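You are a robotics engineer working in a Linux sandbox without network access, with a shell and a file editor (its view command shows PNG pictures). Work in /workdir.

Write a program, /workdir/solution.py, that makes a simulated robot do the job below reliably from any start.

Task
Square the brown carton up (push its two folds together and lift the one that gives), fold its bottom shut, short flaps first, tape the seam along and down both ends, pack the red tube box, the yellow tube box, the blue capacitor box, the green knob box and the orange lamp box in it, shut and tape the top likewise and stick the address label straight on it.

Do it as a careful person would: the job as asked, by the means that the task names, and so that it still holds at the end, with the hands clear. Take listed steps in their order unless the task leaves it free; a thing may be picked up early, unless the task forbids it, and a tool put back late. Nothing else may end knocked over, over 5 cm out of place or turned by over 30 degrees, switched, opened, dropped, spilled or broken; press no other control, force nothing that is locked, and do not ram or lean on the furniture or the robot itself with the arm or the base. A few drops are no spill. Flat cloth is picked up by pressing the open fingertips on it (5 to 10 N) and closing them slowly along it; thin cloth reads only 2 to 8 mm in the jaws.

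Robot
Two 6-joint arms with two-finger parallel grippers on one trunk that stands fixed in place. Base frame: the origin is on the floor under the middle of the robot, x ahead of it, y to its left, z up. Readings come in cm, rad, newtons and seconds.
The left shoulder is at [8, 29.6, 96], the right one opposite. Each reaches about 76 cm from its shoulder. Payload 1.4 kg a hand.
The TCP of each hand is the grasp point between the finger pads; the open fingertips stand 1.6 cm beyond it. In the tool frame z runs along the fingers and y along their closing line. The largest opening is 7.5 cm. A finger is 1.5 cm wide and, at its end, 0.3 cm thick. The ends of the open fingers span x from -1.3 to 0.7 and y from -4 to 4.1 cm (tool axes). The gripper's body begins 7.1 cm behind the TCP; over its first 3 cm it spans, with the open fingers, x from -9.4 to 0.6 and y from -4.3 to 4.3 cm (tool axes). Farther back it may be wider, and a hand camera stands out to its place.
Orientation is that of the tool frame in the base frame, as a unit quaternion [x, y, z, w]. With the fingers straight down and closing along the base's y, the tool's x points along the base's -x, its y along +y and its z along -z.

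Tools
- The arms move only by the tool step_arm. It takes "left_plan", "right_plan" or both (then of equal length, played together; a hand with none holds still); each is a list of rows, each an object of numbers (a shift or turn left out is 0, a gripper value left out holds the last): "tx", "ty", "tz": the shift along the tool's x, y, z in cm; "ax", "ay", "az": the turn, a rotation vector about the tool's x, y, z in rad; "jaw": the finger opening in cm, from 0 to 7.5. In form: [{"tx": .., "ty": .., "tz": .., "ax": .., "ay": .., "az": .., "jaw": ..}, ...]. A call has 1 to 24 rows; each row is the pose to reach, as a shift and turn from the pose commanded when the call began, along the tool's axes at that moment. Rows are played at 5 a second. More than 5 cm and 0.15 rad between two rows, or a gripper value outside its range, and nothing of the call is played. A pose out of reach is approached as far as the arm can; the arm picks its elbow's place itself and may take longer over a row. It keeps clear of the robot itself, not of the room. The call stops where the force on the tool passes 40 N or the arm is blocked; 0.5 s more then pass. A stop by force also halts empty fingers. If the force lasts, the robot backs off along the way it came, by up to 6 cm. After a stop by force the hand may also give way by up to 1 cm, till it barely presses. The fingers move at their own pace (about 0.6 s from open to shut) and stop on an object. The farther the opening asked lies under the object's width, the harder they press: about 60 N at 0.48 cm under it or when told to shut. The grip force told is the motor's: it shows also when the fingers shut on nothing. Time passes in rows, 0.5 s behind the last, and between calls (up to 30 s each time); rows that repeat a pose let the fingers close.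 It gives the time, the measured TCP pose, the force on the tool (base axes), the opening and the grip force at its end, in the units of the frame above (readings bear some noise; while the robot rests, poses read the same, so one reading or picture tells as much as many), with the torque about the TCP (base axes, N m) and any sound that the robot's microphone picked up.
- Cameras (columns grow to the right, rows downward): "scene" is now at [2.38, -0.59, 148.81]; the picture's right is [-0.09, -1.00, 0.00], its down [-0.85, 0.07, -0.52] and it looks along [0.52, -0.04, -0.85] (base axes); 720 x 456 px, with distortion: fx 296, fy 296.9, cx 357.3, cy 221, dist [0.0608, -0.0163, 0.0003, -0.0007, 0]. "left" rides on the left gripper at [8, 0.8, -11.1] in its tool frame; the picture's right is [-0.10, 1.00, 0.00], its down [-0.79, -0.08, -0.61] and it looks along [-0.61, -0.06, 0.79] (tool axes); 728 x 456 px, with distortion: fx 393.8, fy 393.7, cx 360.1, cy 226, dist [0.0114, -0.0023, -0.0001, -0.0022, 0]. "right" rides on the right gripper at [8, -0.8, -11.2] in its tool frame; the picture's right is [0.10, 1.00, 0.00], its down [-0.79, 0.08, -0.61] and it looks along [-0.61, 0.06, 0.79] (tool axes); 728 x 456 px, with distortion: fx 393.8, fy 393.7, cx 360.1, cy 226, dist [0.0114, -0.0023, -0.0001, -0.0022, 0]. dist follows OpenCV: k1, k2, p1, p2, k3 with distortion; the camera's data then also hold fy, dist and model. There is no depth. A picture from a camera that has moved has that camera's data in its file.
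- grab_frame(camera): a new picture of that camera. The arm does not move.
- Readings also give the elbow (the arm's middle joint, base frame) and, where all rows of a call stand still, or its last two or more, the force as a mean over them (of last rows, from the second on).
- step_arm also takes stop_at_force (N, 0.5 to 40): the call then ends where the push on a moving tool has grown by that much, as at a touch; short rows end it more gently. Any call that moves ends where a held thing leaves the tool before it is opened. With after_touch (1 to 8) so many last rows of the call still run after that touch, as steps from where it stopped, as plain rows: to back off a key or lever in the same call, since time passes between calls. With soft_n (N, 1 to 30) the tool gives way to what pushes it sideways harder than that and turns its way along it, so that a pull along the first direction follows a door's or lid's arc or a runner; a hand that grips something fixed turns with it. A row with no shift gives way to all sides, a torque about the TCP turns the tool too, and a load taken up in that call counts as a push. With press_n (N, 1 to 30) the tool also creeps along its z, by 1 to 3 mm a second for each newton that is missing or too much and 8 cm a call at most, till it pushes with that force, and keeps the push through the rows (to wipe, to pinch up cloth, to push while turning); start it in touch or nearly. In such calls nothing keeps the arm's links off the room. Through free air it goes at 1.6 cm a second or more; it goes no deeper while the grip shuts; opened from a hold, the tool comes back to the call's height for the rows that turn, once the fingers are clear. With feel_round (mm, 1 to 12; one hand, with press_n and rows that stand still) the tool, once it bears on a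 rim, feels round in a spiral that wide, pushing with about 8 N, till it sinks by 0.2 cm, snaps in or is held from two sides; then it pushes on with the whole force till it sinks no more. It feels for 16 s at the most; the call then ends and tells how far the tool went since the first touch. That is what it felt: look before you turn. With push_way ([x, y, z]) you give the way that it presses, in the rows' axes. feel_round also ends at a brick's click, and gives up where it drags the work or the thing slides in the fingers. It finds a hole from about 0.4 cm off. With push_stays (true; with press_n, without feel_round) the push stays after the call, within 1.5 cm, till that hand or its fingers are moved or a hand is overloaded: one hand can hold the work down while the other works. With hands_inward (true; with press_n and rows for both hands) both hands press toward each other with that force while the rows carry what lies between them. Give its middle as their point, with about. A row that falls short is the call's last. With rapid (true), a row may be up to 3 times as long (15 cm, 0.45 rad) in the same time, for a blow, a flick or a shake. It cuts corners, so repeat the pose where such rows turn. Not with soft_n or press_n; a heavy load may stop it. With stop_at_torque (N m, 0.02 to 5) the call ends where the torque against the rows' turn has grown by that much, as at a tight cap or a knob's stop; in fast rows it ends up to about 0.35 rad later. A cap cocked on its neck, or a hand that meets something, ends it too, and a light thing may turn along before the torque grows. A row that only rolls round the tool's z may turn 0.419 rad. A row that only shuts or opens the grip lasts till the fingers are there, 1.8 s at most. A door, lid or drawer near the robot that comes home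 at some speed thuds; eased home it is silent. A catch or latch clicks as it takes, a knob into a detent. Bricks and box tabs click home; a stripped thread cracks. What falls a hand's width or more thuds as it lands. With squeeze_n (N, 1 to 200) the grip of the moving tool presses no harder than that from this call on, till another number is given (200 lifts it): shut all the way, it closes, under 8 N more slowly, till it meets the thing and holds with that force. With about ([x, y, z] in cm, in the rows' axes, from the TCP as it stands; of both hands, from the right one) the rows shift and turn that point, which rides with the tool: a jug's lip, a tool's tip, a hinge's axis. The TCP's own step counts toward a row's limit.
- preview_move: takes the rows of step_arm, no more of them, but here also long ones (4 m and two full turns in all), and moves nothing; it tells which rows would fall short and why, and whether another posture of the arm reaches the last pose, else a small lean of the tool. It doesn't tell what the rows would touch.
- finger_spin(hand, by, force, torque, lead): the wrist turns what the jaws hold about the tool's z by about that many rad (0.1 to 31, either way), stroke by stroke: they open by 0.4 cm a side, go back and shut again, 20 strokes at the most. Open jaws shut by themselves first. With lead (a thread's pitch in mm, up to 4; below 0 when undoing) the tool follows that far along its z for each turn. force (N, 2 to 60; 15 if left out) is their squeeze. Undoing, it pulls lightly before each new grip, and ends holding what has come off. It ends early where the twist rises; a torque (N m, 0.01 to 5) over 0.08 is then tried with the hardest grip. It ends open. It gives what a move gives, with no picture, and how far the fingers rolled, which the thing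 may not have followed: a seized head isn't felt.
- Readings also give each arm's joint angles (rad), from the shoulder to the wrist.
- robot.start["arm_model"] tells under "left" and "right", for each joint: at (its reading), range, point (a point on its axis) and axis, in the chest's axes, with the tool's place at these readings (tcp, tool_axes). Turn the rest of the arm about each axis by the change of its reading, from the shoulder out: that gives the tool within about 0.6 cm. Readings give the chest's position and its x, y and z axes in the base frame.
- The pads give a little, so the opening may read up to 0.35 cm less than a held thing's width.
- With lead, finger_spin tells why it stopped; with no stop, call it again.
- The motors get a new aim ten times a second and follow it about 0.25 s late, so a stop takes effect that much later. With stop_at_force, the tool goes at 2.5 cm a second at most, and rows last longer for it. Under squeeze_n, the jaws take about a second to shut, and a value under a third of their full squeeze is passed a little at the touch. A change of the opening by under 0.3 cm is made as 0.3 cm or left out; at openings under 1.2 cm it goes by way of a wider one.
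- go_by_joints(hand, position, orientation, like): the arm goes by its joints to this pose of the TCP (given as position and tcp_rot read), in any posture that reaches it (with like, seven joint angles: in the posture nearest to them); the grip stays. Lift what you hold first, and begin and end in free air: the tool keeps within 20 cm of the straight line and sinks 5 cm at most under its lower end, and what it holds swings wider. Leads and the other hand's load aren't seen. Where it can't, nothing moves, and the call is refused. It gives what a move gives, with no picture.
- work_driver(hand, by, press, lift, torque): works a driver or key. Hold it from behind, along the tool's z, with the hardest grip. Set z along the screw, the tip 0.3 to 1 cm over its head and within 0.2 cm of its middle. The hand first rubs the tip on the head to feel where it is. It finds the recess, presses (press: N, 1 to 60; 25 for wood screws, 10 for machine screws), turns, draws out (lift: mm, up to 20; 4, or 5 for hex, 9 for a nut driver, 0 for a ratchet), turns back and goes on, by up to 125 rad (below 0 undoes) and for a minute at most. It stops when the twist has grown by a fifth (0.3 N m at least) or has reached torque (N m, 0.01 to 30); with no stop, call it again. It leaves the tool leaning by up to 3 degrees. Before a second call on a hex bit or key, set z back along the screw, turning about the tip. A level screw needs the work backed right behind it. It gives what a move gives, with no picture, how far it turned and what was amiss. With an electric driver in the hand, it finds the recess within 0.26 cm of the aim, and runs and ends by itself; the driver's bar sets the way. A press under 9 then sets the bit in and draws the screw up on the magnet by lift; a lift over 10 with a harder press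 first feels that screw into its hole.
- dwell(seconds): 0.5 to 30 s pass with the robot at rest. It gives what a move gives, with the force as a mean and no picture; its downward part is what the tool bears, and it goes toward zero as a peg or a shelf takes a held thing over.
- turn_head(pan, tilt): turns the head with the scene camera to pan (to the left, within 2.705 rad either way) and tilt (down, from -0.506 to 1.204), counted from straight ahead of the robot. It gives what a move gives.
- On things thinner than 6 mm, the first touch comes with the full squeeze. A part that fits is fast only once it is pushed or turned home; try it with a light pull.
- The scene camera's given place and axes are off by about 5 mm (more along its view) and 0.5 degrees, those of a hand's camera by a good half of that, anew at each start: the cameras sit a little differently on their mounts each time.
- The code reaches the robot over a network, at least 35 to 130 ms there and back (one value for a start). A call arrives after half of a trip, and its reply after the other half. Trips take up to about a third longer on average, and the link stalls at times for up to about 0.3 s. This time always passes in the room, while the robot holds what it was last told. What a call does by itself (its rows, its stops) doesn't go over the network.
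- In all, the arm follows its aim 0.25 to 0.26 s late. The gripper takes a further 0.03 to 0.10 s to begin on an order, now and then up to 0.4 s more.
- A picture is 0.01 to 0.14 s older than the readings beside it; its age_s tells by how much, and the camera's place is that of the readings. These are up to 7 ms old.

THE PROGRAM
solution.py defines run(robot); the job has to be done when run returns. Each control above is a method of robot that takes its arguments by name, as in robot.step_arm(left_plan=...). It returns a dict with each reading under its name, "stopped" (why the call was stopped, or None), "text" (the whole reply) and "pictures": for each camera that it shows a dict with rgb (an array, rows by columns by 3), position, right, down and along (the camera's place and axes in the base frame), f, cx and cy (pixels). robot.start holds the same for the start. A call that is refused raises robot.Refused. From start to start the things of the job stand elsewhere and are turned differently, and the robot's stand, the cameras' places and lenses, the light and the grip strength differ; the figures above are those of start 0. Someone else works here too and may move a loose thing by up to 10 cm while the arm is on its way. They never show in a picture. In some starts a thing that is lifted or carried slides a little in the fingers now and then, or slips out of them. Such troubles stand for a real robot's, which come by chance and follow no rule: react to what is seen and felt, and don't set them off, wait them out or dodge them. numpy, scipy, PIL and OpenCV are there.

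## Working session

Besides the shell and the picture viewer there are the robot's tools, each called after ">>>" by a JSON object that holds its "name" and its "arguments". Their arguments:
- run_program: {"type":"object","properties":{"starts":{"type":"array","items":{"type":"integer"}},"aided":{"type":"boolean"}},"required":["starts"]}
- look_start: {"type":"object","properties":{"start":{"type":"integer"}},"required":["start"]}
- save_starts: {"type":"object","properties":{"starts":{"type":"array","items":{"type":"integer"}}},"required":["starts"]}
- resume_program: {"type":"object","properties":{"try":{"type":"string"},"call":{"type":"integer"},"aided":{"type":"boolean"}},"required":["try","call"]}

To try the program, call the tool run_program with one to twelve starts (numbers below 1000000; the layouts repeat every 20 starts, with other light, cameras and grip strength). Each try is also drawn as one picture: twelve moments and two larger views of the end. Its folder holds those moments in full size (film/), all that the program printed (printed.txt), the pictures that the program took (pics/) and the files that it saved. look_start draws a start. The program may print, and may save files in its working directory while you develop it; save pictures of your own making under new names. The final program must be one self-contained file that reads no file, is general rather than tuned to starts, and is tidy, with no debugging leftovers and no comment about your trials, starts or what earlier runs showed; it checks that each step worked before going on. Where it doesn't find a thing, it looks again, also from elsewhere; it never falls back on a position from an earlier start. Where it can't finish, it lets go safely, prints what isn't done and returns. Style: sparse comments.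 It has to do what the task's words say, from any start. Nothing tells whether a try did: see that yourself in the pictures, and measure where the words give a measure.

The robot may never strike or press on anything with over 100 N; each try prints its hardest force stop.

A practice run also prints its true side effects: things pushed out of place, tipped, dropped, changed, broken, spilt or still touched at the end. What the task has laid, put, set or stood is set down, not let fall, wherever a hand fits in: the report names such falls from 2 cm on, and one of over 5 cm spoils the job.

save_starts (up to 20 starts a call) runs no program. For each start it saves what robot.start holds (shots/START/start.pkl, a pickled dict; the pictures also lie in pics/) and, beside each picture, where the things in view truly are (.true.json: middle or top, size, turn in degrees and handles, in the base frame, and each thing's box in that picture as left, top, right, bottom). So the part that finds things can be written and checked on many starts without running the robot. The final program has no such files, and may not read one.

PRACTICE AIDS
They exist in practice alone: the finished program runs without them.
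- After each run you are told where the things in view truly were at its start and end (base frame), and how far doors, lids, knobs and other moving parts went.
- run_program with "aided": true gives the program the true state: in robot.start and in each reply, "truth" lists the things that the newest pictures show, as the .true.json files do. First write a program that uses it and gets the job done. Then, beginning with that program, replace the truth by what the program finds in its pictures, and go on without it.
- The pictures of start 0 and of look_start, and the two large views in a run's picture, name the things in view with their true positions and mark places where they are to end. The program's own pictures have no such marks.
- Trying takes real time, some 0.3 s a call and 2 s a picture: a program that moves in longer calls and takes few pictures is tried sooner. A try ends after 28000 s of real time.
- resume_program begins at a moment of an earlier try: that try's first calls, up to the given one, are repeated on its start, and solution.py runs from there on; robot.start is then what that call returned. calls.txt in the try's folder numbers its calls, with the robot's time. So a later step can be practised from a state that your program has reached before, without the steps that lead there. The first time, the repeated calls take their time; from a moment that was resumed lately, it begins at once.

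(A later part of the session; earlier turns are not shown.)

```bash
cd /workdir; cat src/c_sight.py
```

```text
# ---------------------------------------------------------------- things

LONG, SHORT, FLAP = 12.2, 8.6, 8.5
MIDDLE = {'flat': 74.5, 'lying': 82.7, 'inverted': 87.6, 'upright': 79.4}
FOLDS = 11.8, -28.8
BOXES = {'red': vec(10, 4, 4), 'yellow': vec(10, 4, 4), 'blue': vec(7, 4.5, 3), 'green': vec(7, 5, 3.2), 'orange': vec(6.5, 3.5, 3)}
TABLE_HALF = vec(33.2, 52.3)

# What the hand's camera sees of the held gun: the two rims of the roll and two edges of the plate behind it.
RIM = np.array([rz(angle) @ X for angle in np.linspace(120, 240, 16)])
GUN_EDGES = np.array([3.75 * RIM + 2 * Z, 5.33 * RIM + 2 * Z, np.linspace((-7.5, -0.9, -3), (-7.5, 1.1, -3), 16),
                      np.linspace((-7.4, 1.28, -3), (-6.6, 1.28, -3), 16)])
GUN_NORMALS = np.array([RIM, RIM, [X] * 16, [Y] * 16])


@dataclass(frozen=True)
class Carton:
    """x runs across and y along the seam; flaps counts those that stand up; angle is that of the flat one's corners."""
    stance: str
    x: float
    y: float
    yaw: float
    flaps: int = 0
    angle: float = 2

    @property
    def base(self):
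        return vec(self.x, self.y, TABLE), rz(self.yaw)

    @property
    def middle(self):
        return vec(self.x, self.y, MIDDLE[self.stance])

    @property
    def frame(self):
        """At the height of the upper hinges."""
        return self.middle + 5.05 * Z, rz(self.yaw)

    @property
    def seam(self):
        """The frame of the side that is being shut, which faces the robot when the carton lies."""
        return compose((self.middle, rz(self.yaw) @ ry(-90 * (self.stance == 'lying'))), (5.05 * Z, np.eye(3)))

    @property
    def end(self):
        """The frame of the right end, at its upper edge."""
        return compose(self.frame, (-LONG * Y, rx(90)))

    @property
    def shape(self):
        top = self.frame[0][2] - TABLE
        if self.stance == 'flat':
            wall = cuboid([-13.3, 13.3], vec(-1, 1) * (FOLDS[0] + self.angle / 200), [0, 0.5])
            parts = [np.vstack([wall, wall - 17 * rx(-self.angle) @ Y])]
        elif self.stance == 'lying':
            parts = [cuboid([-13.5 if self.flaps else -5.1, 13.5], [-LONG, LONG], [0, 2 * SHORT])]
        else:
            parts = [cuboid([-SHORT, SHORT], [-LONG, LONG], [0, top + FLAP * (self.flaps == 4)])]
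            parts += [cuboid([x], [-LONG, LONG], [top - 1, top + FLAP]) for x in (-SHORT, SHORT) if self.flaps == 2]
        return [('brown', part) for part in parts]

    @property
    def block(self):
        return around(self.base, np.vstack([part for _, part in self.shape]))

    def at(self, point, R):
        return compose(self.frame, tip(point, R))

    def push(self, point, R, force):
        return self.at(point, R), rz(self.yaw) @ force

    def toward(self, other, share):
        x, y, yaw = vec(self.x, self.y, self.yaw) * (1 - share) + vec(other.x, other.y, other.yaw) * share
        return replace(self, x=x, y=y, yaw=yaw)

    def near(self, other, cm, degrees):
        return np.hypot(self.x - other.x, self.y - other.y) < cm and abs(self.yaw - other.yaw) < degrees


# Tinted convex parts, height of the origin, widest turn, and the least agreement that counts as seen.
THINGS = {
    'card': ([('pale', np.array([[x, y, z] for x, z in ((0, 0), (15.4, 26.6)) for y in (-21.2, 21.2)]))], 0, 40, 0.3),
    'table': ([('pale', cuboid(*zip(-TABLE_HALF, TABLE_HALF), [0]))], 0, 8, 0.2),
    'gun': ([('tape', cylinder(0, 0, 5.25, [-2.3, 2.45])), ('red', cylinder(0, 0, 3.55, [2.45])),
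             ('red', cuboid([-19, -5.8], [-3.85, -1.75], [-1.3, 1.3]))], 2.9, 180, 0.33),
    'label': ([('bright', cuboid([-5.7, 5.7], [-3.8, 3.8], [0]))], 7.5, 90, 0.62),
    'carton': (Carton('flat', 0, 0, 0).shape, 0, 180, 0.4),
    'paper': ([('brown', cylinder(0, 0, 6.2, [0, 30]))], 0, 0, 0.15),
    **{name: ([(name, cuboid(*zip(-size / 2, size / 2)))], size[2] / 2, 90, 0.35) for name, size in BOXES.items()}}
ON_EDGE = {name: [(name, cuboid([-a, a], [-c, c], [-c, 2 * b - c]))]
           for name, (a, b, c) in ((name, size / 2) for name, size in BOXES.items()) if b > c + 0.5}


# ---------------------------------------------------------------- sight

CALIBRATION_POSES = np.array([[0.15, -0.38, 2.71, -0.28, 1.71, -1.86], [0.73, -0.15, 1.56, 1.25, 2.34, -1.25],
                              [0.35, -0.1, 1.6, 1.35, 1.57, 0.2], [-0.38, -0.57, 2.45, 0.78, 0.35, 1.18],
                              [-0.05, 0.26, 1.39, 1.02, 0.67, 1.64], [-0.45, -0.7, 2.21, 1.26, 0.35, 1.28]])
HANGING = vec(0.2, 0.2, 1.65, 1.29, 1.57, 0.2)
TINTS = {'red': (8, 25, 0.45), 'orange': (54, 12, 0.6), 'yellow': (80, 12, 0.65), 'green': (144, 35, 0.35),
         'blue': (243, 45, 0.28), 'brown': (55, 60, 0.22), 'tape': (55, 60, 0.53)}
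PLATFORM, RAIL = cuboid([-10, 17.7], [-43.5, 43.5], [82, 86.3]), cuboid([-9.4, 0.6], [-5.3, 5.3], [-6, -10])
JAW = np.vstack([cuboid([-0.9, 0.5], [0, 0.5], [1.75]), cuboid([-8.7, 0.6], [0, 2.4], [-5.5, -7])])


def soft(x):
    return np.clip(0.5 + x / 2, 0, 1)


def white_of(rgb):
    colours = cv2.blur(rgb, (5, 5)).reshape(-1, 3)
    low, high = np.percentile(colours.min(1), [88, 96])
    return np.median(colours[(colours.min(1) >= low) & (colours.min(1) <= high)], 0)


class Camera:
    def __init__(self, name, arm=None):
        self.name, self.arm = name, arm
        self.skew, self.white = np.zeros(6), None


class View:
    """A picture, whose camera's place follows the calibration."""

    def __init__(self, picture, camera):
        self.rgb, self.camera, self.arm = picture['rgb'], camera, camera.arm
        self.lens = np.array([[picture['f'], 0, picture['cx']], [0, picture['fy'], picture['cy']], [0, 0, 1]])
        self.dist = np.array(picture['dist'], float)
        U, _, V = np.linalg.svd(np.column_stack([picture['right'], picture['down'], picture['along']]))
        self.mount, self.play = (np.array(picture['position']), U @ V), np.zeros(6)
        if self.arm:
            self.q = self.arm.q
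            self.mount = compose(inverse(self.arm.chain(self.q)[:2]), self.mount)
        self.clear, self.maps = np.ones(self.rgb.shape[:2], np.uint8), {}
        self.settle()

    def settle(self):
        self.pose = compose(self.mount, (self.camera.skew[:3], turn(self.camera.skew[3:])))
        if self.arm:
            self.pose = compose(self.arm.pose(self.q + self.play), self.pose)

    def rays(self, pixels):
        """Unit rays in the camera's own axes."""
        flat = cv2.undistortPoints(np.reshape(pixels, (-1, 1, 2)).astype(float), self.lens, self.dist)[:, 0]
        rays = np.c_[flat, np.ones(len(flat))]
        return rays / np.linalg.norm(rays, axis=1, keepdims=True)

    def pixels(self, points):
        x, y, z = np.moveaxis((points - self.pose[0]) @ self.pose[1], -1, 0)
        x, y = np.clip(x / np.maximum(z, 0.1), -5, 5), np.clip(y / np.maximum(z, 0.1), -5, 5)
        k1, k2, p1, p2, k3 = self.dist
        r = np.minimum(x * x + y * y, 2.5)
        gain = 1 + r * (k1 + r * (k2 + r * k3))
        u, v = x * gain + 2 * p1 * x * y + p2 * (r + 2 * x * x), y * gain + 2 * p2 * x * y + p1 * (r + 2 * y * y)
        return np.stack([u, v], -1) * self.lens.diagonal()[:2] + self.lens[:2, 2]

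    def cover(self, corners):
        """The pixels that a convex solid covers."""
        mask = np.zeros(self.clear.shape, np.uint8)
        between = np.linspace(corners, corners[:, None], 7).reshape(-1, 3)
        ahead = between[(between - self.pose[0]) @ self.pose[1][:, 2] > 1]
        if len(ahead):
            cv2.fillConvexPoly(mask, cv2.convexHull(self.pixels(ahead).round().astype(np.int32)), 1)
        return mask

    def without(self, *solids, within=None):
        """The same view, blind to these solids and to all outside another."""
        view = copy.copy(self)
        view.clear = self.clear * (1 if within is None else self.cover(within))
        for corners in solids:
            view.clear *= 1 - self.cover(corners)
        return view

    def map(self, tint):
        """1 where the picture has this tint, 0 where it has not."""
        if tint not in self.maps:
            rgb = cv2.GaussianBlur(self.rgb.astype(np.float32), (0, 0), 0.7)
            r, g, b = np.moveaxis(np.log((rgb + 4) / (self.camera.white + 4)), -1, 0)
            strength, hue = np.hypot(r - g, g - b), np.degrees(np.arctan2(g - b, r - g))
            if tint == 'pale':
                share = soft((0.25 - strength) / 0.1) * soft((g + 1.1) / 0.2)
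            elif tint == 'bright':
                share = soft((b + 0.4) / 0.4)
            elif tint == 'warm':
                share = r - g
            elif tint == 'ochre':
                share = (r - b) / 2
            elif tint == 'lit':
                share = soft(g / 2)
            else:
                middle, width, least = TINTS[tint]
                share = soft((strength / least - 1) / 0.4) * soft((1 - np.abs(wrap(hue - middle)) / width) / 0.3)
            self.maps[tint] = share
        return self.maps[tint]

    def sample(self, tint, pixels):
        """The tint's share at these pixels, and whether they are in sight."""
        where = np.moveaxis(pixels[..., ::-1], -1, 0)
        return map_coordinates(self.map(tint), where, order=1), map_coordinates(self.clear, where, order=0)

    def outline(self, corners, count=48):
        """Points round a convex solid's silhouette, their outward normals in the picture, and its polygon."""
        pixels = self.pixels(corners).astype(np.float32)
        ring = cv2.convexHull(pixels, returnPoints=False)[:, 0]
        ring = np.r_[ring, ring[0]]
        sides, spans = np.diff(pixels[ring], axis=0), np.diff(corners[ring], axis=0)
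        way = np.r_[0, np.linalg.norm(spans, axis=1).cumsum()]
        place = np.interp((np.arange(count) + 0.5) / count * way[-1], way, np.arange(len(ring)))
        k = np.minimum(place.astype(int), len(spans) - 1)
        normals = sides[k, ::-1] * vec(1, -1) / (np.linalg.norm(sides[k], axis=1, keepdims=True) + 1e-6)
        return corners[ring[k]] + (place - k)[:, None] * spans[k], normals, pixels[ring]

    def agreement(self, shape, pose, shifts=np.zeros((1, 3)), margin=0.5):
        """How well a shape's outlines part their tints from the rest, for each shift of the pose: 1 at best."""
        outlines, contrasts = [(tint, *self.outline(placed(pose, corners))) for tint, corners in shape], []
        for tint, points, normals, own in outlines:
            across = normals * max(1.2, margin * self.lens[0, 0] / np.linalg.norm(points.mean(0) - self.pose[0]))
            free = np.ones(len(points), bool)
            for polygon in (polygon for same, _, _, polygon in outlines if same == tint and polygon is not own):
                free &= [cv2.pointPolygonTest(polygon, pixel, False) < 0 for pixel in (self.pixels(points) + across).tolist()]
            pixels = self.pixels(points[free] + shifts[:, None])
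            (inner, outer), seen = self.sample(tint, np.array([pixels - across[free], pixels + across[free]]))
            contrasts.append((inner - outer) * seen.min(0))
        return np.hstack(contrasts).mean(1)

    def fit(self, shape, pose, reach, swing, step=1.2):
        """Shifts a pose in its xy plane by up to reach and turns it by up to swing; gives the best and its agreement."""
        radius = max(np.linalg.norm(corners[:, :2], axis=1).max() for _, corners in shape)
        while step > 0.04:
            line = np.linspace(-reach, reach, 2 * int(np.ceil(reach / step)) + 1)
            shifts = cuboid(line, line, [0]) @ pose[1].T
            turns = np.linspace(-swing, swing, 2 * int(np.ceil(np.radians(swing) * radius / step)) + 1)
            scores = np.array([self.agreement(shape, (pose[0], pose[1] @ rz(a)), shifts, 0.8 * step) for a in turns])
            k, n = np.unravel_index(scores.argmax(), scores.shape)
            pose = pose[0] + shifts[n], pose[1] @ rz(turns[k])
            reach, swing, step = 1.2 * step, min(swing, np.degrees(1.2 * step / radius)), 0.4 * step
        return pose, self.agreement(shape, pose)[0]

    def taped(self, frame, ys):
        """For places along a frame's y, whether tape shows to both sides of it."""
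        points = placed(frame, cuboid([-0.9, 0.9, -4.5, 4.5], ys, [0.2])).reshape(2, 2, -1, 3)
        tape, bare = self.sample('warm', self.pixels(points))[0]
        return tape.min(0) > bare.mean(0) + 0.03

    def features(self):
        grey = cv2.cvtColor(self.rgb, cv2.COLOR_RGB2GRAY)
        keys, marks = cv2.SIFT_create(1500, contrastThreshold=0.015, enable_precise_upscale=True).detectAndCompute(grey, None)
        return self.rays([k.pt for k in keys]), np.sqrt(marks / marks.sum(1, keepdims=True))


def match(views):
    """Rays that two views have in common: the views' numbers and the rays in each."""
    found, rows = [view.features() for view in views], []
    for i, (rays, marks) in enumerate(found):
        for j, (other_rays, other_marks) in enumerate(found[:i]):
            likeness = marks @ other_marks.T
            second, first = np.sqrt(np.maximum(2 - 2 * np.sort(likeness, 1)[:, -2:].T, 0))
            best = likeness.argmax(1)
            good = np.flatnonzero((first < 0.75 * second) & (likeness.argmax(0)[best] == np.arange(len(best))))
            rows += [np.r_[i, j, rays[k], other_rays[best[k]]] for k in good if np.linalg.norm(rays[k] - other_rays[best[k]]) > 0.03]
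    rows = np.array(rows)
    return rows[:, 0].astype(int), rows[:, 1].astype(int), rows[:, 2:5], rows[:, 5:]


def adjust(views, cameras):
    """Finds the joints' offsets and the cameras' skews at which matching rays meet; gives the points where they do."""
    i, j, a, b = match(views)
    unknowns = [(view.play, np.radians([0.1, 0.1, 0.1, 0.22, 0.22, 0.22])) for view in views if view.arm]
    for camera in cameras:
        unknowns.append((camera.skew, np.repeat([0.3, 0.006], 3) * (0.6 if camera.arm else 1)))
        if camera.arm:
            unknowns += [(camera.arm.offset, np.radians([0.3, 0.3, 0.3, 3, 3, 3])), (camera.arm.bias, np.full(3, 0.25))]

    def rays(w):
        for values, spread in unknowns:
            values[:], w = w[:len(values)] * spread, w[len(values):]
        for arm in (camera.arm for camera in cameras if camera.arm):
            arm.bias += arm.chain(HANGING)[0] - arm.chain(HANGING + arm.offset)[0]
        for view in views:
            view.settle()
        places, frames = map(np.array, zip(*(view.pose for view in views)))
        return places[i], places[j] - places[i], np.einsum('nij,nj->ni', frames[i], a), np.einsum('nij,nj->ni', frames[j], b)

    def misses(w):
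        _, base, u, v = rays(w)
        m, n = np.cross(base, u), np.cross(base, v)
        return (m * v).sum(1) / np.sqrt((m * m + n * n).sum(1))
    w, pair = np.zeros(sum(len(values) for values, _ in unknowns)), i * len(views) + j
    for scale in (0.05, 0.03, 0.02, 0.01, 0.005, 0.003, 0.002, 0.0015):
        miss = misses(w)
        slopes = np.column_stack([(misses(w + 1e-3 * e) - miss) / 1e-3 for e in np.eye(len(w))])
        for _ in range(4):
            miss = misses(w)
            weight = 1 / (1 + (miss / scale) ** 2) ** 2
            weight = weight / (1 + np.bincount(pair, weight)[pair] / 30) / min(scale, 0.005) ** 2
            w = w - np.linalg.solve(slopes.T * weight @ slopes + np.eye(len(w)), slopes.T * weight @ miss + w)
    met = np.abs(misses(w)) < 0.002
    place, base, u, v = rays(w)
    normal = np.cross(u, v)
    square = (normal * normal).sum(1)
    return (place + u * ((np.cross(base, v) * normal).sum(1) / square)[:, None])[met & (square > 0.06)]


class Sight:
    def __init__(self, body):
        self.body = body
        self.cameras = {None: Camera('scene'), **{arm: Camera(arm.side, arm) for arm in body.arms}}
        self.poses, self.shapes = {}, {name: thing[0] for name, thing in THINGS.items()}

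    def shoot(self, arm=None):
        """A new view from a hand, or from the head, blind to the robot's own parts."""
        body, camera = self.body, self.cameras[arm]
        view = View(body.robot.grab_frame(camera=camera.name)['pictures'][camera.name], camera)
        if arm:
            fingers = [(JAW + Y * arm.width / 2) * vec(1, s, 1) for s in (-1, 1)]
            return view.without(PLATFORM, *(placed(arm.pose(), part) for part in (RAIL, *fingers)))
        for other in body.arms:
            for centre, radius in zip(*other.balls(other.q)):
                depth = (centre - view.pose[0]) @ view.pose[1][:, 2]
                if depth > 5:
                    cv2.circle(view.clear, view.pixels(centre).astype(int).tolist(), int(1.2 * radius * view.lens[0, 0] / depth), 0, -1)
        return view.without(PLATFORM)

    def sweep(self):
        """Views from the head, then from the hands on all sides."""
        body = self.body
        yield self.shoot()
        for arm in (arm for arm in body.arms if not arm.busy):
            for q in CALIBRATION_POSES:
                if body.gauge(arm)(q) > 0:
                    body.travel(arm, q, jaw=0)
                    yield self.shoot(arm)
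            body.travel(arm, HOME)

    def calibrate(self):
        """Learns how the joints and cameras really stand; gives the views taken for it."""
        views = list(self.sweep())
        for camera in self.cameras.values():
            camera.white = np.median([white_of(view.rgb) for view in views if view.camera is camera], 0)
        adjust(views, self.cameras.values())
        return views

    def measure(self, name, view, reach=None):
        """A thing's pose and its agreement: within reach of where it was, or else anywhere on the table."""
        shape, level, swing, _ = THINGS[name]
        table = self.poses.get('table')
        view = view.without(*(placed(pose, corners) for other, pose in self.poses.items()
                              if other not in (name, 'table', *BOXES) for _, corners in self.shapes[other]),
                            within=table and placed(table, cuboid(*zip(-TABLE_HALF - 3, TABLE_HALF + 3), [0, 9])))
        if reach:
            pose, step = self.poses[name], 1.2
        elif name == 'table':
            pose, reach, step = (vec(53, 0, TABLE), rz(0)), 19, 1.6
        else:
            eye, along = view.pose[0], view.pose[1][:, 2]
            ahead = eye + along * (eye[2] - TABLE) / max(-along[2], 0.6)
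            pose, reach, step = (vec(*ahead[:2], TABLE + level), rz(0)), 54, 1.4 if name in (*BOXES, 'label') else 2
        if name == 'gun':
            pose, reach, step = view.fit(shape[:2], pose, reach, 0)[0], 1.2, 1.2
        pose, score = view.fit(shape, pose, reach, swing, step)
        if name in ON_EDGE and (rolled := view.fit(ON_EDGE[name], pose, 6, 30))[1] > score + 0.05:
            return rolled
        return view.fit(shape, pose, 9, 12, 0.5) if name == 'label' else (pose, score)

    def spot(self, name, views, reach=None):
        """Notes a thing's pose from the first view that shows it; tells whether one did."""
        for view in views:
            pose, score = self.measure(name, view, reach)
            if score > THINGS[name][3]:
                self.poses[name] = pose
                return True
        return False

    def flat_carton(self, views):
        """Tells the carton's ends apart by the slots between its flaps."""
        poses = [self.poses['carton'], compose(self.poses['carton'], (sum(FOLDS) * Y, rz(180)))]
        lines = cuboid(np.r_[-12:-6, 7:13], np.arange(-6, -4, 0.2), [1.1]).reshape(12, -1, 3)
        light, seen = views[0].sample('lit', views[0].pixels(np.array([placed(pose, lines) for pose in poses])))
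        P, R = poses[((light * seen).sum(1) / (seen.sum(1) + 1e-6)).min(1).argmin()]
        return Carton('flat', P[0], P[1], heading(R))

    def carton(self, view, guess, reach=6, swing=25):
        (P, R), score = view.fit(guess.shape, guess.base, reach, swing)
        return replace(guess, x=P[0], y=P[1], yaw=guess.yaw + wrap(heading(R) - guess.yaw)), score

    def in_carton(self, name, view, carton):
        """Whether a view from above shows a box's colour in the open carton."""
        rim, room = (placed(carton.base, cuboid([-8, 8], [-11.6, 11.6], zs)) for zs in ([19], [1, 8]))
        found = view.map(name) * view.clear * view.cover(rim) * view.cover(room) > 0.9
        if name == 'orange':  # so is card in deep shade
            found &= view.rgb[..., 0] > 0.35 * view.camera.white[0]
        return cv2.erode(found.astype(np.uint8), np.ones((3, 3))).sum() > 300

    def gun_grip(self, arm, grip):
        """The grip as it is now: the gun can slide and pitch between the pads."""
        view, pivot = self.shoot(arm), compose(arm.pose(), (0 * Z, grip[1].T))
        rng, mean, spread = np.random.default_rng(0), np.zeros(4), np.diag([0.7, 0.3, 1, 0.1]) ** 2
        for margin in np.geomspace(0.35, 0.05, 9):
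            tries = rng.multivariate_normal(mean, spread, 1500)
            sides = GUN_EDGES - grip[0] + np.multiply.outer([-margin, margin], GUN_NORMALS)
            points = np.einsum('nij,sekj->sneki', turn(tries[:, 3:] * Y), sides) + tries[:, None, None, :3]
            pixels = view.pixels(placed(pivot, points))
            light, warmth = (4 * np.diff(view.sample(tint, pixels)[0], axis=0)[0].mean(-1) for tint in ('lit', 'ochre'))
            contrast = np.c_[light[:, 0], np.hypot(light, warmth)[:, 1:]]
            best = np.argsort(np.minimum(contrast, 0.5 + 0.2 * contrast).sum(1))[-60:]
            mean, spread = tries[best].mean(0), 1.5 * np.cov(tries[best].T)
        if contrast[best].mean(0).min() < 0.1 or mean[3] < -0.1:
            return grip
        back = turn(-mean[3] * Y)
        return grip[0] - back @ (mean[:3] * vec(1, 0, 1)), back @ grip[1]
```

```bash
cd /workdir; sed -n 1,400p src/d_job.py
```

```text
# ---------------------------------------------------------------- the job

EMPTY = 1.5
FLOOR = 0.8
LANES = -2.6, 3
PACKING_TILTS, ALL_TILTS = (25, 15), (25, 15, 0, 35, 45, -10)
ROLLER, GUN_WEIGHT = vec(10.7, -6.1, 0), vec(-0.8, -1, 0)
GUN_BALLS = np.array([[0, 0, 0, 5.6], [6.7, -4.8, 0, 2.8], [10.2, -5.4, 0, 3]] + [[x, -2.8, 0, 1.8] for x in (-17.5, -14.5, -11.5)])
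TAPING_GRIP = vec(-7.7, -2.8, -0.4), ry(-15) @ rz(180) @ DOWN
TURNING_GRIP = vec(-9.3, -2.8, -0.3), ry(-20) @ DOWN
FLANK = vec(-3.5, 0, -1.5)
LABEL_GRIP = tip(vec(-3.7, 0, 0), ry(-65) @ rz(-90) @ DOWN)
LABEL_PLACE = -3.8
BULK = {'gun': {'gun': cuboid([-18.8, 5], [-5, 5], [-2.9, 3.1]), 'roller': cuboid([4, 11.8], [-7.4, -2.5], [-2.9, 3.1])},
        'label': {'label': cuboid([-5.7, 5.7], [-3.8, 3.8], [-0.3, 0.3]), 'feeder': cuboid([-2.7, 12.6], [-5.3, 5.3], [-7.5, 1.5])},
        'paper': {f'paper {k}': cuboid([-a, a], [-b, b], [0, 30]) for k, (a, b) in enumerate(((6.2, 2.6), (4.9, 4.9), (2.6, 6.2)))},
        **{name: {name: cuboid(*zip(-size / 2, size / 2))} for name, size in BOXES.items()}}


def standoff(pose):
    """Where a hand sees what it would take at this pose."""
    return compose(pose, (vec(3.5, 0, -9), np.eye(3)))


def approach(pose):
    return [standoff(pose), raised(pose, 3.5), pose]


class Job:
    def __init__(self, body, sight):
        self.body, self.sight = body, sight
        self.left, self.right = self.arms = body.arms
        self.room, self.poses = body.room, sight.poses
        self.unpacked, self.intrusions, self.berths = list(BOXES), {}, {}
        self.carton = self.bench = self.edges = self.gun_home = self.gun_spot = self.roller = None

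    # ---- getting about

    def rate(self, arm, way, without=()):
        """How well a list of poses is within reach and clear of the room: 1.2 at best, bad below 0."""
        solved = [arm.solve(*pose) for pose in way]
        reach = np.degrees(min(room for _, room in solved)) / 8
        return reach - 100 if reach < 0.3 else min(1.2, reach, *map(self.body.gauge(arm, without), [q for q, _ in solved]))

    def best(self, arm, options, way, without=()):
        """The option whose way rates best, the earlier of equals."""
        most, choice = -np.inf, None
        for k, option in enumerate(options):
            if most < 1.2 - 0.005 * k and (rating := self.rate(arm, way(option), without) - 0.005 * k) > most:
                most, choice = rating, option
        return choice

    def rest(self, *arms):
        for arm in arms or self.arms:
            if not arm.busy:
                self.body.travel(arm, HOME)

    def recover(self):
        """Lifts the hands, sets down what they carry and takes them out of the way; a hand on the seam stays."""
        lost = [name for name in map(self.loss, self.arms) if name]
        for arm in self.arms:
            if arm.busy:
                self.hold()
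            elif np.abs(arm.goal - HOME).max() > 0.2:
                with suppress(Failed):
                    self.body.shift(arm, 8 * unit(2 * Z - arm.target[1][:, 2]))
                self.body.realign(arm)
        for arm in self.arms:
            if arm.cargo:
                self.lay_gun(self.gun_spot) if arm.cargo[0] == 'gun' else self.set_down(arm, [self.stage()])
        self.rest()
        for name in lost:
            if self.sight.spot(name, [self.sight.shoot()]):
                self.note(name)

    def loss(self, arm):
        """Shuts a carrying hand again; names its load if that is gone."""
        if arm.cargo:
            name = arm.cargo[0]
            self.body.jaws({arm: 0})
            self.body.wait(2)
            if arm.width < EMPTY:
                self.drop_cargo(arm)
                self.note(name)
                return name

    def regroup(self):
        """Whether the hands could be cleared."""
        for _ in range(3):
            try:
                self.recover()
                return True
            except (Failed, self.body.robot.Refused) as trouble:
                print(f'Cannot clear the hands yet: {trouble}')
        return False

    def give_up(self):
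        self.left.busy = False
        self.regroup()

    def drop_cargo(self, arm):
        arm.cargo, arm.weight, arm.held = None, None, arm.held[:0]

    def tried(self, action, *args):
        """Whether an action went through; if not, the hands are made ready for another go."""
        try:
            action(*args)
            return True
        except Failed as trouble:
            print(f'Trying again: {trouble}')
            if not self.regroup():
                raise
            if not self.left.busy:
                with suppress(Failed):
                    self.look()
            return False

    def attempt(self, action, *args):
        if not any(self.tried(action, *args) for _ in range(3)):
            action(*args)

    # ---- knowing the room

    def note(self, name, pose=None):
        """Keeps a thing's pose, also as an obstacle."""
        pose = self.poses[name] = pose or self.poses[name]
        if name == 'label':
            pose = self.poses[name] = pose[0], rz(wrap(heading(pose[1]), 180))
        self.room.update({part: around(pose, corners) for part, corners in BULK[name].items()})
        return pose

    def place(self, carton):
        self.carton, self.room['carton'] = carton, carton.block
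        self.poses['carton'], self.sight.shapes['carton'] = carton.base, carton.shape

    def survey(self):
        body, room = self.body, self.room
        unknown = {'far': block(98, 0, 0, 50, 80, 31), 'low': block(50, 0, 0, 50, 80, 12), 'wall': block(0, 94, 0, 100, 50, 90)}
        room.update(unknown)
        body.note(body.robot.turn_head(pan=0, tilt=0.98))
        self.rest()
        views = self.sight.calibrate()
        for name in THINGS:
            if not (self.sight.spot(name, views) or self.sight.spot(name, self.sight.sweep())):
                raise Failed(f'the {name} is nowhere to be seen')
        del room['far'], room['low']
        x, y, _ = self.poses['table'][0]
        self.edges = x - TABLE_HALF[0], y + TABLE_HALF[1], y - TABLE_HALF[1]
        room['wall'] = block(0, self.edges[1] + 50, 0, 100, 50, 90)
        room['card'] = *compose(self.poses['card'], (vec(7.7, 0, 13.3), ry(30))), vec(0.8, 21.4, 15.4)
        for name in ('gun', 'paper', 'label', *BOXES):
            self.note(name)
        self.place(self.sight.flat_carton(views))
        self.bench = max(product(np.arange(41, 33, -1.0), np.arange(0, -6, -1.0)), key=self.bench_merit)

    def bench_merit(self, spot):
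        x, y = spot
        wrist = np.linalg.norm(self.poses['paper'][0][:2] - (x + 9.3, y + 34.7)) - 10
        return min(self.leeway(block(x, y, 0, 14, 12.6)), wrist, x - self.edges[0] - 9, 1.5) + 0.05 * x + 0.15 * y

    @property
    def aslant(self):
        """The carton's place and yaw at which the wrists can do the long flaps and the label."""
        return max(self.bench[0] - 1.5, 37), min(self.bench[1], -3), 19

    def leeway(self, zone):
        """Distance of a zone from the things that have to stay where they are."""
        P, R, _ = self.room['card']
        card = P - 10 * R[:, 2], R, vec(0.8, 21.4, 5.4)
        return min(apart(zone, other) for other in (card, self.room['label'], self.room['feeder'], self.room['paper 1']))

    def search(self, name):
        self.rest()
        if not self.sight.spot(name, self.sight.sweep()):
            raise Failed(f'the {name} is nowhere to be seen')
        return self.note(name)

    def look(self):
        """Measures the carton, with the hands out of the way."""
        self.rest()
        view = self.sight.shoot()
        guesses, fits = [self.carton], []
        if self.carton.stance == 'flat' and self.carton.angle > 2:
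            guesses = [replace(self.carton, angle=angle) for angle in range(3, 106, 4)]
        for reach, swing in ((5, 20), (14, 60), (26, 30)):
            fits += [self.sight.carton(view, guess, reach, swing) for guess in guesses]
            carton, score = max(fits, key=lambda fit: fit[1])
            if score > 0.65:
                break
        if score < 0.42:
            raise Failed(f'the carton is not {self.carton.stance} as it should be')
        self.place(carton)
        self.catch_up(view)
        return view

    def catch_up(self, view):
        """Notes the boxes that someone has moved."""
        for name in (name for name in self.unpacked if name in self.room):
            pose, score = self.sight.measure(name, view, 12)
            if score > 0.6 and np.linalg.norm(pose[0] - self.poses[name][0]) > 1.5:
                self.note(name, pose)

    def shows(self, view, carton):
        """Whether a view shows this state of the carton rather than the one last noted."""
        found, score = self.sight.carton(view, carton)
        if not carton.flaps:
            return view.taped(found.seam, range(-8, 9, 2)).mean() > 0.5
        return score > self.sight.carton(view, self.carton)[1]

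    def reach_for(self, arm, name, grips, opening):
        """Looks at a thing from close by and brings the open hand round it; gives the grip taken."""
        body, without = self.body, ['table', *BULK[name]]
        for _ in range(5):
            before = self.poses[name]
            grip = self.best(arm, grips, lambda g: approach(compose(before, g)), without)
            if body.gauge(arm, without)(arm.joints(*compose(before, grip))) < -2:
                raise Failed(f'there is no room to take the {name}')
            body.travel(arm, standoff(compose(before, grip)), jaw=7)
            if not self.sight.spot(name, [self.sight.shoot(arm)], 12):
                self.search(name)
                continue
            P, R = self.poses[name]
            pose = self.note(name, (P, before[1] @ rz(wrap(heading(R) - heading(before[1]), 360 if name == 'gun' else 180))))
            if np.linalg.norm(P - before[0]) < 2 and pose[1][:, 0] @ before[1][:, 0] > 0.98:
                break
        else:
            raise Failed(f'the {name} is not where it seemed to be')
        pose = compose(pose, grip)
        body.move(arm, raised(pose, 3.5), speed=1.5, jaws={arm: opening})
        body.settle(arm)
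        body.move(arm, pose, speed=0.8)
        return grip

    def stroke(self, ways, force):
        """Sets closed fingertips down on something and draws it along lists of poses."""
        body = self.body
        for arm, way in ways.items():
            body.travel(arm, raised(way[0], 4), jaw=0)
        body.glide({arm: raised(way[0], 1.5) for arm, way in ways.items()}, speed=1)
        body.settle(*ways)
        body.glide({arm: way[0] for arm, way in ways.items()}, speed=0.6)
        body.press({arm: -force * Z for arm in ways})
        rows = [[(b, force * (0.5 * unit(b[0] - a[0] + 1e-6) - Z)) for a, b in zip(way, way[1:])] for way in ways.values()]
        body.track([dict(zip(ways, row)) for row in zip(*rows)])
        body.press({arm: 0 * Z for arm in ways}, 4)
        body.glide({arm: raised(way[-1], 5) for arm, way in ways.items()})

    # ---- squaring up

    def flat_way(self, goal):
        """The flat carton's way to a goal: it turns about its middle before, while or after it shifts."""
        start, middle = self.carton, sum(FOLDS) / 2 * Y
        ends = [placed(carton.base, middle) for carton in (start, goal)]
        n = 4 + int(np.linalg.norm(ends[1] - ends[0]) + abs(goal.yaw - start.yaw) / 3)
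        ways = []
        for shifting, turning in (((0, 1), (0, 1)), ((0, 0.35), (0.25, 1)), ((0.5, 1), (0, 0.5))):
            ways.append([])
            for share in np.linspace(0, 1, n):
                yaw = np.interp(share, turning, (start.yaw, goal.yaw))
                x, y, _ = ends[0] + (ends[1] - ends[0]) * np.interp(share, shifting, (0, 1)) - rz(yaw) @ middle
                ways[-1].append(Carton('flat', x, y, yaw))
        return max(ways, key=lambda way: sum(min(self.leeway(carton.block), 1.5) for carton in way))

    def lay_out(self):
        """Clears the bench and draws the flat carton onto it."""
        x, y = min(self.bench[0], 38), self.bench[1]
        while x > 32.5 and self.leeway(block(x, y + 4, 0, 13.6, 16.3)) < 0.7:
            x -= 0.5
        goal = replace(self.carton, x=x, y=y, yaw=0)
        for _ in range(4):
            way = self.flat_way(goal)
            self.make_room([carton.block for carton in way[len(way) // 4::3] + [goal]] + [block(x, y - 31, 0, 7, 9)])
            self.look()
            cm, degrees, nearest = (2, 5.5, 31) if self.carton.angle < 5 else (4, 10, 28)
            if self.carton.near(goal, cm, degrees) and all(placed(self.carton.base, fold * Y)[0] > nearest for fold in FOLDS):
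                return self.fetch_far_boxes()
            way = self.flat_way(goal)

            def poses(arm, point):
                points = [placed(carton.base, vec(*point, 1.1)) for carton in way]
                return [tip(P, rz(np.degrees(np.arctan2(*(P - arm.base)[1::-1]))) @ ry(-6) @ DOWN) for P in points]
            ways = {}
            for arm in self.arms:
                points = [(a, sum(FOLDS) / 2 - arm.sign * b) for b in (17, 14, 11, 8, 5) for a in (0, -10, 10)]
                ways[arm] = poses(arm, self.best(arm, points, lambda point: poses(arm, point)[::2], ['carton', 'table']))
            self.stroke(ways, 8)
            self.place(goal)
            self.look()
        raise Failed('the flat carton does not slide')

    def push_folds(self, height, force):
        """Pushes the two folds together, lifts the right one and bends the corners past square, so that they stay."""
        body, left, right, c = self.body, self.left, self.right, self.carton
        (a, b), W, opening = FOLDS, rz(c.yaw), 2 * height - 0.6

        def stop(y, z, fy=0, fz=0, lean=35):
            return compose(c.base, tip(vec(0, y, z), rx(-lean) @ ry(-10) @ DOWN)), W @ vec(0, fy, fz)

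        def backstop(angle, lean):
            """The left hand gives way to the leaning wall, but keeps the carton from sliding off."""
            back = max(0, 10.5 * np.sin(np.radians(angle - 58 - lean)) / np.sin(np.radians(angle)))
            return stop(a + back, low, min(0, back - 2), -4, lean)

        def corner(angle, fy=0, fz=0, dy=0, dz=0):
            """The upper finger at the right fold: first its edge, then its face, leaning over the corner."""
            tilt, lean, beyond = (np.interp(angle, [12, 45, 90, 135], v) for v in ([30, -8, -28, -33], [10, 15, 25, 33], [0, 1.5, 2.2, 2.2]))
            G = rx(tilt) @ ry(-lean) @ DOWN
            point = vec(0, a - FOLDS[0] + b + 17 + dy, level + dz) - 17 * rx(-angle) @ Y
            return compose(c.base, (point - G @ vec(0, opening / 2 + 0.3 + 0.2 * beyond, TIP - beyond), G)), W @ vec(0, fy, fz)

        def both(angle, force, **shift):
            _, fy, fz = force * unit(24 * Y + 17 * rx(-angle) @ Y)
            return {left: stop(a, low, -0.8 * fy, -5), right: corner(angle, fy, fz, **shift)}

        def span():
            P, R = right.pose()
            return np.linalg.norm(left.tip - P - R @ vec(0, opening / 2, TIP))
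        # The fold gives only to a push at the height of its crease: the lower fingertip on the table sets that.
        flat, level = c.angle < 6, height - 0.6
        angle = 2 if flat else c.angle
        body.travel(left, stop(a + 0.9, 4)[0], jaw=0)
        body.travel(right, corner(angle, dy=-0.7 if flat else -2, dz=3.8 * flat)[0], jaw=opening)
        body.jaws({right: opening})
        body.settle(left, right)
        body.track([{left: stop(a + 0.9, h + 0.2), right: corner(angle, dy=-0.7, dz=h * flat)} for h in steps(3.8, 0, 6)])
        body.press({left: -6 * Z, right: -2.5 * flat * Z}, 4)
        _, a, low = placed(inverse(c.base), left.tip) - 0.25 * Y
        gap = a - FOLDS[0] + 0.7
        body.track([{left: stop(a + 0.25, low, -4 * s, -6), right: corner(angle, 6 * s * flat, -2.5 * flat, dy=gap * (s - 1))} for s in steps(0, 1, 8)])
        a += 0.25
        if flat:
            before = span()
            body.track([both(x, 8) for x in steps(2, 9, 5)] + [both(9, f) for f in steps(8, force, 6)]
                       + [both(x, np.interp(x, [14, 28], [force, 7])) for x in steps(9, 30, 14)])
            if span() > before - 0.6:
                body.track([both(x, 3) for x in steps(30, 3, 10)])
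                body.glide({left: stop(a + 2, 3)[0], right: corner(2, dy=-2, dz=3)[0]}, speed=0.6)
                return print('Trying again: the fold does not give')
            angle = 30
        self.place(replace(c, angle=90))
        body.track([both(x, np.interp(x - angle, [0, 15], [7 if flat else 2, 6])) for x in steps(angle, 88, 3 + int(88 - angle) // 3)])
        lean = self.best(left, (50, 43, 35), lambda lean: [backstop(x, lean)[0] for x in (88, 125, 138)], ['carton', 'table'])
        body.track([{left: backstop(88, 35 + (lean - 35) * s), right: corner(88, 4, -10 * s)} for s in steps(0, 1, 6)])
        body.track([{left: backstop(x, lean), right: corner(x, np.interp(x, [88, 112], [4, 0]), -np.interp(x, [88, 112, 138], [10, 8, 6]))}
                    for x in steps(88, 138, 22)])
        body.wait(10)
        body.track([{right: corner(x, 0, -np.interp(x, [85, 138], [0, 4]), dz=np.interp(x, [65, 90], [2, 0]))} for x in steps(138, 65, 24)])
        body.press({left: 0 * Z}, 2)
        body.glide({arm: (arm.target[0] + W @ vec(0, -3 * arm.sign, 5), arm.target[1]) for arm in self.arms}, speed=0.8)

    def square_up(self):
        for height, force in ((0.95, 18), (1.1, 21), (0.85, 24), (1.2, 24), (1, 26)):
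            self.attempt(self.lay_out)
            self.tried(self.push_folds, height, force)
            self.look()
            if self.carton.angle > 68:
                return self.place(replace(self.carton, stance='lying', flaps=4))
        raise Failed('the carton does not square up')

    # ---- moving the carton

    def flank(self, arm, cartons, depth):
        """How an open hand leans against its end of the carton."""
        options = [ry(pitch) @ rx(arm.sign * lean) @ rz(roll) @ DOWN for roll in (-90, 90) for lean in (45, 35) for pitch in (0, -8)]
        return self.best(arm, options, lambda R: [c.at(vec(0, -arm.sign * (LONG + 3), depth), R) for c in cartons], ['carton'])

    def slide(self, goal):
        """Takes the carton between both open hands and slides it."""
        body, start = self.body, self.carton
        depth = -7 if start.stance == 'inverted' else -2.5
        grips = {arm: self.flank(arm, (start, goal), depth) for arm in self.arms}

        def hands(carton, gap, force=0, up=0):
            return {arm: carton.push(vec(0, -arm.sign * (LONG + 0.2 + gap), depth + up), R, arm.sign * force * Y)
                    for arm, R in grips.items()}
        for arm, (pose, _) in hands(start, 4, up=4).items():
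            body.travel(arm, pose, jaw=6)
        n = 3 + int(np.linalg.norm(goal.middle - start.middle) + abs(goal.yaw - start.yaw) / 3)
        body.track([hands(start, g, up=max(0, 2 * g - 4)) for g in steps(4, 0, 8)] + [hands(start, 0, f) for f in steps(0, 8, 4)]
                   + [hands(start.toward(goal, s), 0, 8) for s in steps(0, 1, n)]
                   + [hands(goal, 0, f) for f in steps(8, 0, 4)] + [hands(goal, g, up=g) for g in steps(0, 4, 5)])
        self.place(goal)
        self.look()

    def bring(self, x, y, yaw, cm, degrees):
        goal = replace(self.carton, x=x, y=y, yaw=yaw)
        for share in (1, 1.5):
            if not self.carton.near(goal, cm, degrees):
                self.slide(self.carton.toward(goal, share))
        if not self.carton.near(goal, cm + 2, degrees + 5):
            raise Failed('the carton does not slide')

    def spin(self, by):
        """One clockwise stroke with a fingertip at each of two opposite corners."""
        body, start = self.body, self.carton
        normal = wrap(start.yaw + 65, 90) - 65
        wall, half = (SHORT, LONG) if abs(wrap(normal - start.yaw, 180)) < 45 else (LONG, SHORT)
        by = min(by, normal + 118)
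```

```bash
cd /workdir; sed -n 850,1031p src/d_job.py; cat src/e_run.py; cat tmp/q21.py; cat tmp/scenes.py
```

```text
            reach = min(self.right.solve(*pose)[1] for hand in hands for pose in (*approach(hand), raised(hand, 8)))
            return (min(2, *(apart(ball, other) for ball in balls for other in others)) + 15 * min(reach, 0.15)
                    + 0.3 * min(spot[0][1] - self.edges[2], 8.5)
                    - 0.03 * np.linalg.norm(spot[0][:2] - (52, -43)) - 0.01 * abs(heading(spot[1]) - 65))
        self.gun_spot = max(spots, key=merit)
        self.take_gun(TURNING_GRIP)
        self.lay_gun(self.gun_spot)

    def return_gun(self):
        self.take_gun(TURNING_GRIP)
        self.lay_gun(self.gun_home)
        if np.linalg.norm(self.search('gun')[0] - self.gun_home[0]) > 2.5:
            raise Failed('the tape gun is not back in its place')

    def gun_at(self, y, z, tilt, ahead=0, up=0):
        """The right hand's pose and force with the roller at (y, z) in the seam's plane."""
        R = rx(-tilt) @ np.column_stack([-Z, -Y, -X])
        gun = compose(self.carton.frame, (vec(np.interp(y, [-10, 0], [-0.35, -0.7]), y, z + 0.2) - R @ ROLLER, R))
        return compose(gun, self.grip), rz(self.carton.yaw) @ vec(0, ahead, up)

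    def roll(self, *legs):
        """Moves the roller on to each (y, z, tilt, push ahead, push up) in so many rows; gives what was heard."""
        points = [self.roller]
        for *point, rows in legs:
            points += steps(points[-1], point, rows)
        self.body.heard, self.roller = '', points[-1]
        self.body.track([{self.right: self.gun_at(*p)} for p in points[1:]], at=placed(inverse(self.grip), ROLLER))
        return self.body.heard

    def strip(self, force):
        """Tape from halfway up the right end, over the edge and past the middle of the seam, which the left hand holds."""
        body, arm, wall, top = self.body, self.right, -LONG - 1.2, -force - 1.5
        if not self.left.busy:
            self.hold_again()
        self.take_gun(TAPING_GRIP)
        body.travel(arm, self.gun_at(wall - 5, -4, 0)[0])
        self.check_gun()
        self.hold_gun(self.sight.gun_grip(arm, self.grip))
        self.hold(18)
        self.roller = wall - 1.5, -4.8, 5, 0, 0
        body.move(arm, self.gun_at(*self.roller)[0], speed=1)
        body.settle(arm)
        if 'rip' not in self.roll((wall, -4.8, 5, 0, 0, 4), (wall, -4.8, 5, force, 0, 7), (wall, -1.5, 5, force - 1, 1, 8)):
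            raise Failed('the tape does not take on the end')
        # The tape bridges the edge only if the roller comes down again within about 3 cm of it.
        heard = self.roll((wall, -1, 5, 1, 0, 5), (wall, 2.3, 5, 0, 0, 5), (-10.3, 2.2, 10, 0, 0, 5),
                          (-10.3, 1.2, 10, 0, -2, 3), (-10.3, 1.2, 10, 0, top, 5))
        if placed(compose(arm.pose(), inverse(self.grip)), ROLLER)[2] < self.carton.frame[0][2]:
            raise Failed('the roller did not get over the edge')
        heard += self.roll((-8.8, 1.2, 12, 1.5, top, 3), (0, 1.2, 15, 1.5, top, 14))
        if 'snap' in heard or 'rip' not in heard:
            raise Failed('the tape does not take on the seam')
        self.let_go()
        self.rest(self.left)
        self.roll((3.5, 1.2, 15, 1.5, top, 6), (3.5, 1.2, 15, 0, 0, 5), (3.5, 4, 10, 0, 0, 3), (-10, 12, 0, 0, 0, 8))
        self.lay_gun(self.gun_spot)

    def taped(self):
        """Whether tape shows down the right end and along the right half of the seam."""
        arm, middle = self.right, placed(self.carton.end, -2.5 * Y)
        turns = [arm.hand(90 + self.carton.yaw / 2 - swing, lean) for swing in (0, 20) for lean in (35, 45)]
        self.body.travel(arm, self.best(arm, [(middle - 12 * R[:, 2], R) for R in turns], lambda pose: [pose]))
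        close, wide = self.sight.shoot(arm), self.look()
        return close.taped(self.carton.end, range(-4, 0)).all() and wide.taped(self.carton.seam, range(-11, 1)).all()

    def tape_half(self):
        for force in (8.3, 8.7, 9, 9.5, 9.5):
            self.tried(self.strip, force)
            if not self.left.busy and self.taped():
                return
        raise Failed('the tape does not hold')

    def seal(self):
        """Shuts the flaps and tapes the seam from both ends."""
        self.attempt(self.bend_short_flaps)
        self.attempt(self.shut)
        self.tape_half()
        self.turn_round(self.aslant[2])
        self.attempt(self.bring, *self.aslant, 2.5, 5)
        self.tape_half()

    # ---- label

    def label_at(self, angle, up=0, back=0):
        """The left hand's pose when the label's free end is at its place and it slopes by this angle."""
        a = np.radians(angle)
        return self.carton.at(vec(LABEL_PLACE, 9.4 * np.cos(a) - 5.7 + back, 9.4 * np.sin(a) + up), rz(-90) @ LABEL_GRIP[1])

    def label_approach(self):
        label = self.poses['label']
        P, R = compose(label, LABEL_GRIP)
        return [standoff((P, R)), (P - 4 * label[1][:, 0], R), (P, R)]

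    def clear_feeder(self):
        """Slides the carton along its seam till the left hand fits between it and the label."""
        def merit(carton):
            self.room['carton'] = replace(carton, y=carton.y + 1.5).block
            return self.rate(self.left, self.label_approach(), BULK['label']) + 0.03 * carton.y
        c = self.carton
        goal = max((replace(c, x=x, y=y) for x, y, _ in placed(c.base, cuboid([0], range(0, -18, -2), [0]))), key=merit)
        self.place(c)
        self.bring(goal.x, goal.y, goal.yaw, 1.9, 6)

    def peel_label(self):
        self.look()
        body, arm, label = self.body, self.left, self.search('label')
        self.clear_feeder()
        away, before, grip = self.label_approach()
        body.travel(arm, away, jaw=3.5)
        body.move(arm, before, speed=1.5)
        body.settle(arm)
        body.move(arm, grip, speed=0.8)
        body.jaws({arm: 0}, squeeze_n=200)
        if arm.width > 0.4:
            body.jaws({arm: 3.5})
            body.move(arm, before, speed=1)
            raise Failed('the fingers took the feeder with the label')
        for by, speed in (((0, 0, 2), 0.4), ((-1, 0, 3), 0.5), ((-3, 0, 4), 0.7), ((-6, 0, 4), 1)):
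            body.shift(arm, label[1] @ by, speed=speed)
        del self.room['label']
        arm.held = np.array([[0, -1, 6, 4], [0, -2, 9, 4]])
        body.travel(arm, self.label_at(37, 5))
        arm.held = arm.held[:0]
        if self.sight.shoot().agreement(THINGS['label'][0], label) > 0.3:
            self.note('label')
            raise Failed('the label is still on its feeder')

    def lay_label(self):
        """Lays the label down from its free end, which the right hand holds while the left lets go."""
        body, left, right, c, held = self.body, self.left, self.right, self.carton, self.label_at
        body.move(left, held(37, 1), speed=1)
        body.settle(left)
        body.move(left, *(held(angle) for angle in (37, 30, 20, 10, 5)), speed=0.45)
        G = right.hand(70, 30)
        body.travel(right, c.at(vec(LABEL_PLACE, -4.3, 4), G), jaw=0)
        body.move(right, c.at(vec(LABEL_PLACE, -4.3, 0.3), G), speed=0.8)
        body.press({right: -8 * Z})
        body.move(left, held(5, 0.7), jaws={left: 1.5})
        body.move(left, held(5, 0.7, 4), speed=0.5)
        body.move(left, held(10, 4, 5), speed=1.5)
        body.press({right: 0 * Z}, 3)
        body.shift(right, 4 * Z)

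    def rub_label(self):
        """Rubs the label down, toward the left hand, which backs the carton; fingers that lean ahead would jam."""
        body, left, right, c = self.body, self.left, self.right, self.carton
        lanes, H = LABEL_PLACE + vec(0, -2.4, 2.4), self.flank(left, [c], -2.5)
        body.travel(left, c.at(vec(-2, LONG + 4, 1.5), H), jaw=6)
        body.move(left, c.at(vec(-2, LONG + 2, -2.5), H), c.at(vec(-2, LONG + 0.2, -2.5), H), speed=1)
        G = self.best(right, [right.hand(swing, lean) for lean in (8, 15, 25) for swing in (0, -20, 20, 70)],
                      lambda G: [c.at(point, G) for point in cuboid(lanes, [-5, 5.6], [0.3])], ['carton'])
        body.travel(right, c.at(vec(lanes[0], -5, 4), G), jaw=0)
        for lane in lanes:
            body.move(right, c.at(vec(lane, -5, 1.8), G))
            body.move(right, c.at(vec(lane, -5, 0.3), G), speed=0.8)
            body.press({right: -6 * Z, left: rz(c.yaw) @ (-2 * Y)}, 3)
            body.track([{right: c.push(vec(lane, y, 0.3), G, vec(0, 3, -6))} for y in steps(-5, 5.6, 12)])
            body.press({right: 0 * Z, left: 0 * Z}, 3)
            body.shift(right, 1.5 * Z)
        body.shift(left, rz(c.yaw) @ (3 * Y))
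        body.glide({arm: raised(arm.target, 5) for arm in self.arms})

    def stick_label(self):
        self.attempt(self.peel_label)
        self.lay_label()
        self.attempt(self.rub_label)
        view = self.look()
        (_, R), score = view.fit(THINGS['label'][0], compose(self.carton.frame, (vec(LABEL_PLACE, 0, 0.2), rz(90))), 4, 30)
        if score < 0.4 or abs(wrap(heading(R) - self.carton.yaw - 90, 180)) > 5:
            raise Failed('the label is not straight on the carton')

    def steps(self):
        return [('look over the table', self.survey),
                ('lay the tape gun ready', lambda: self.attempt(self.park_gun)),
                ('square the carton up', self.square_up),
                ('turn it bottom up', self.turn_bottom_up),
                ('shut and tape its bottom', self.seal),
                ('stand it upright', self.stand_upright),
                ('pack the boxes', self.pack),
                ('shut and tape its top', self.seal),
                ('put the tape gun back', lambda: self.attempt(self.return_gun)),
                ('stick the label on', self.stick_label)]


def run(robot):
    body = Body(robot)
    job = Job(body, Sight(body))
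    todo = job.steps()
    while todo:
        try:
            todo[0][1]()
        except (Failed, robot.Refused) as trouble:
            print(f'Stopped: {trouble}. Not done: {", ".join(what for what, _ in todo)}.')
            return job.give_up()
        todo.pop(0)
    print('Done.')
exec(open('/workdir/tmp/scenes.py').read())
PO={**pickle.load(open('tmp/poses0.pkl','rb')),**pickle.load(open('tmp/poses1.pkl','rb'))}
cyl=cylinder(0,0,6.2,[0,30]); rows=[]
line=np.arange(-54,54,1.0); shifts=cuboid(line,line,[0]); P0=vec(53,0,74)
for s,w in scenes():
    po=PO[s]; T=po['table'][0]+vec(10.6,41.3,0)
    w=w.without(*(placed(pose,c) for k,pose in po.items() if k!='table' for _,c in job.sight.shapes[k]),within=placed(po['table'],cuboid(*zip(-TABLE_HALF-3,TABLE_HALF+3),[0,9])))
    near=np.linalg.norm(P0+shifts-T,axis=1)<5; o=[]
    for tint in ('brown','warm'):
        sc=w.agreement([(tint,cyl)],(P0,rz(0)),shifts,0.8); o+=[sc[near].max(),sc[~near].max()]
        far=np.linalg.norm(P0+shifts-T,axis=1)>10; o+=[sc[far].max()]
    rows.append(o); print(s,np.array(o),end=';')
r=np.array(rows); print(); print(r.min(0),r.max(0),(r[:,0]/r[:,2]).min(),(r[:,3]/r[:,5]).min())
exec(open('/workdir/dev/e2v.py').read())
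import json,re,time
from PIL import Image
job,v,tr=load('079_start13',769)
for a in job.arms: a.q=HOME.copy(); a.offset[:]=0; a.bias[:]=0; a.width=7.5
def scenes():
    seen=set()
    for d in sorted(glob.glob('/workdir/runs/*_start*'),reverse=True):
        s=int(d.split('start')[1])
        fs=[f for f in sorted(glob.glob(d+'/pics/*_scene.json')) if 0<int(os.path.basename(f)[:3])<12]
        if s in seen or not fs: continue
        seen.add(s)
        p=json.load(open(fs[0])); p['rgb']=np.array(Image.open(fs[0][:-4]+'png').convert('RGB'))
        cam=job.sight.cameras[None]; cam.skew[:]=0; cam.white=white_of(p['rgb'])
        job.body.robot.pic=p; job.sight.poses={}
        yield s,job.sight.shoot()
```

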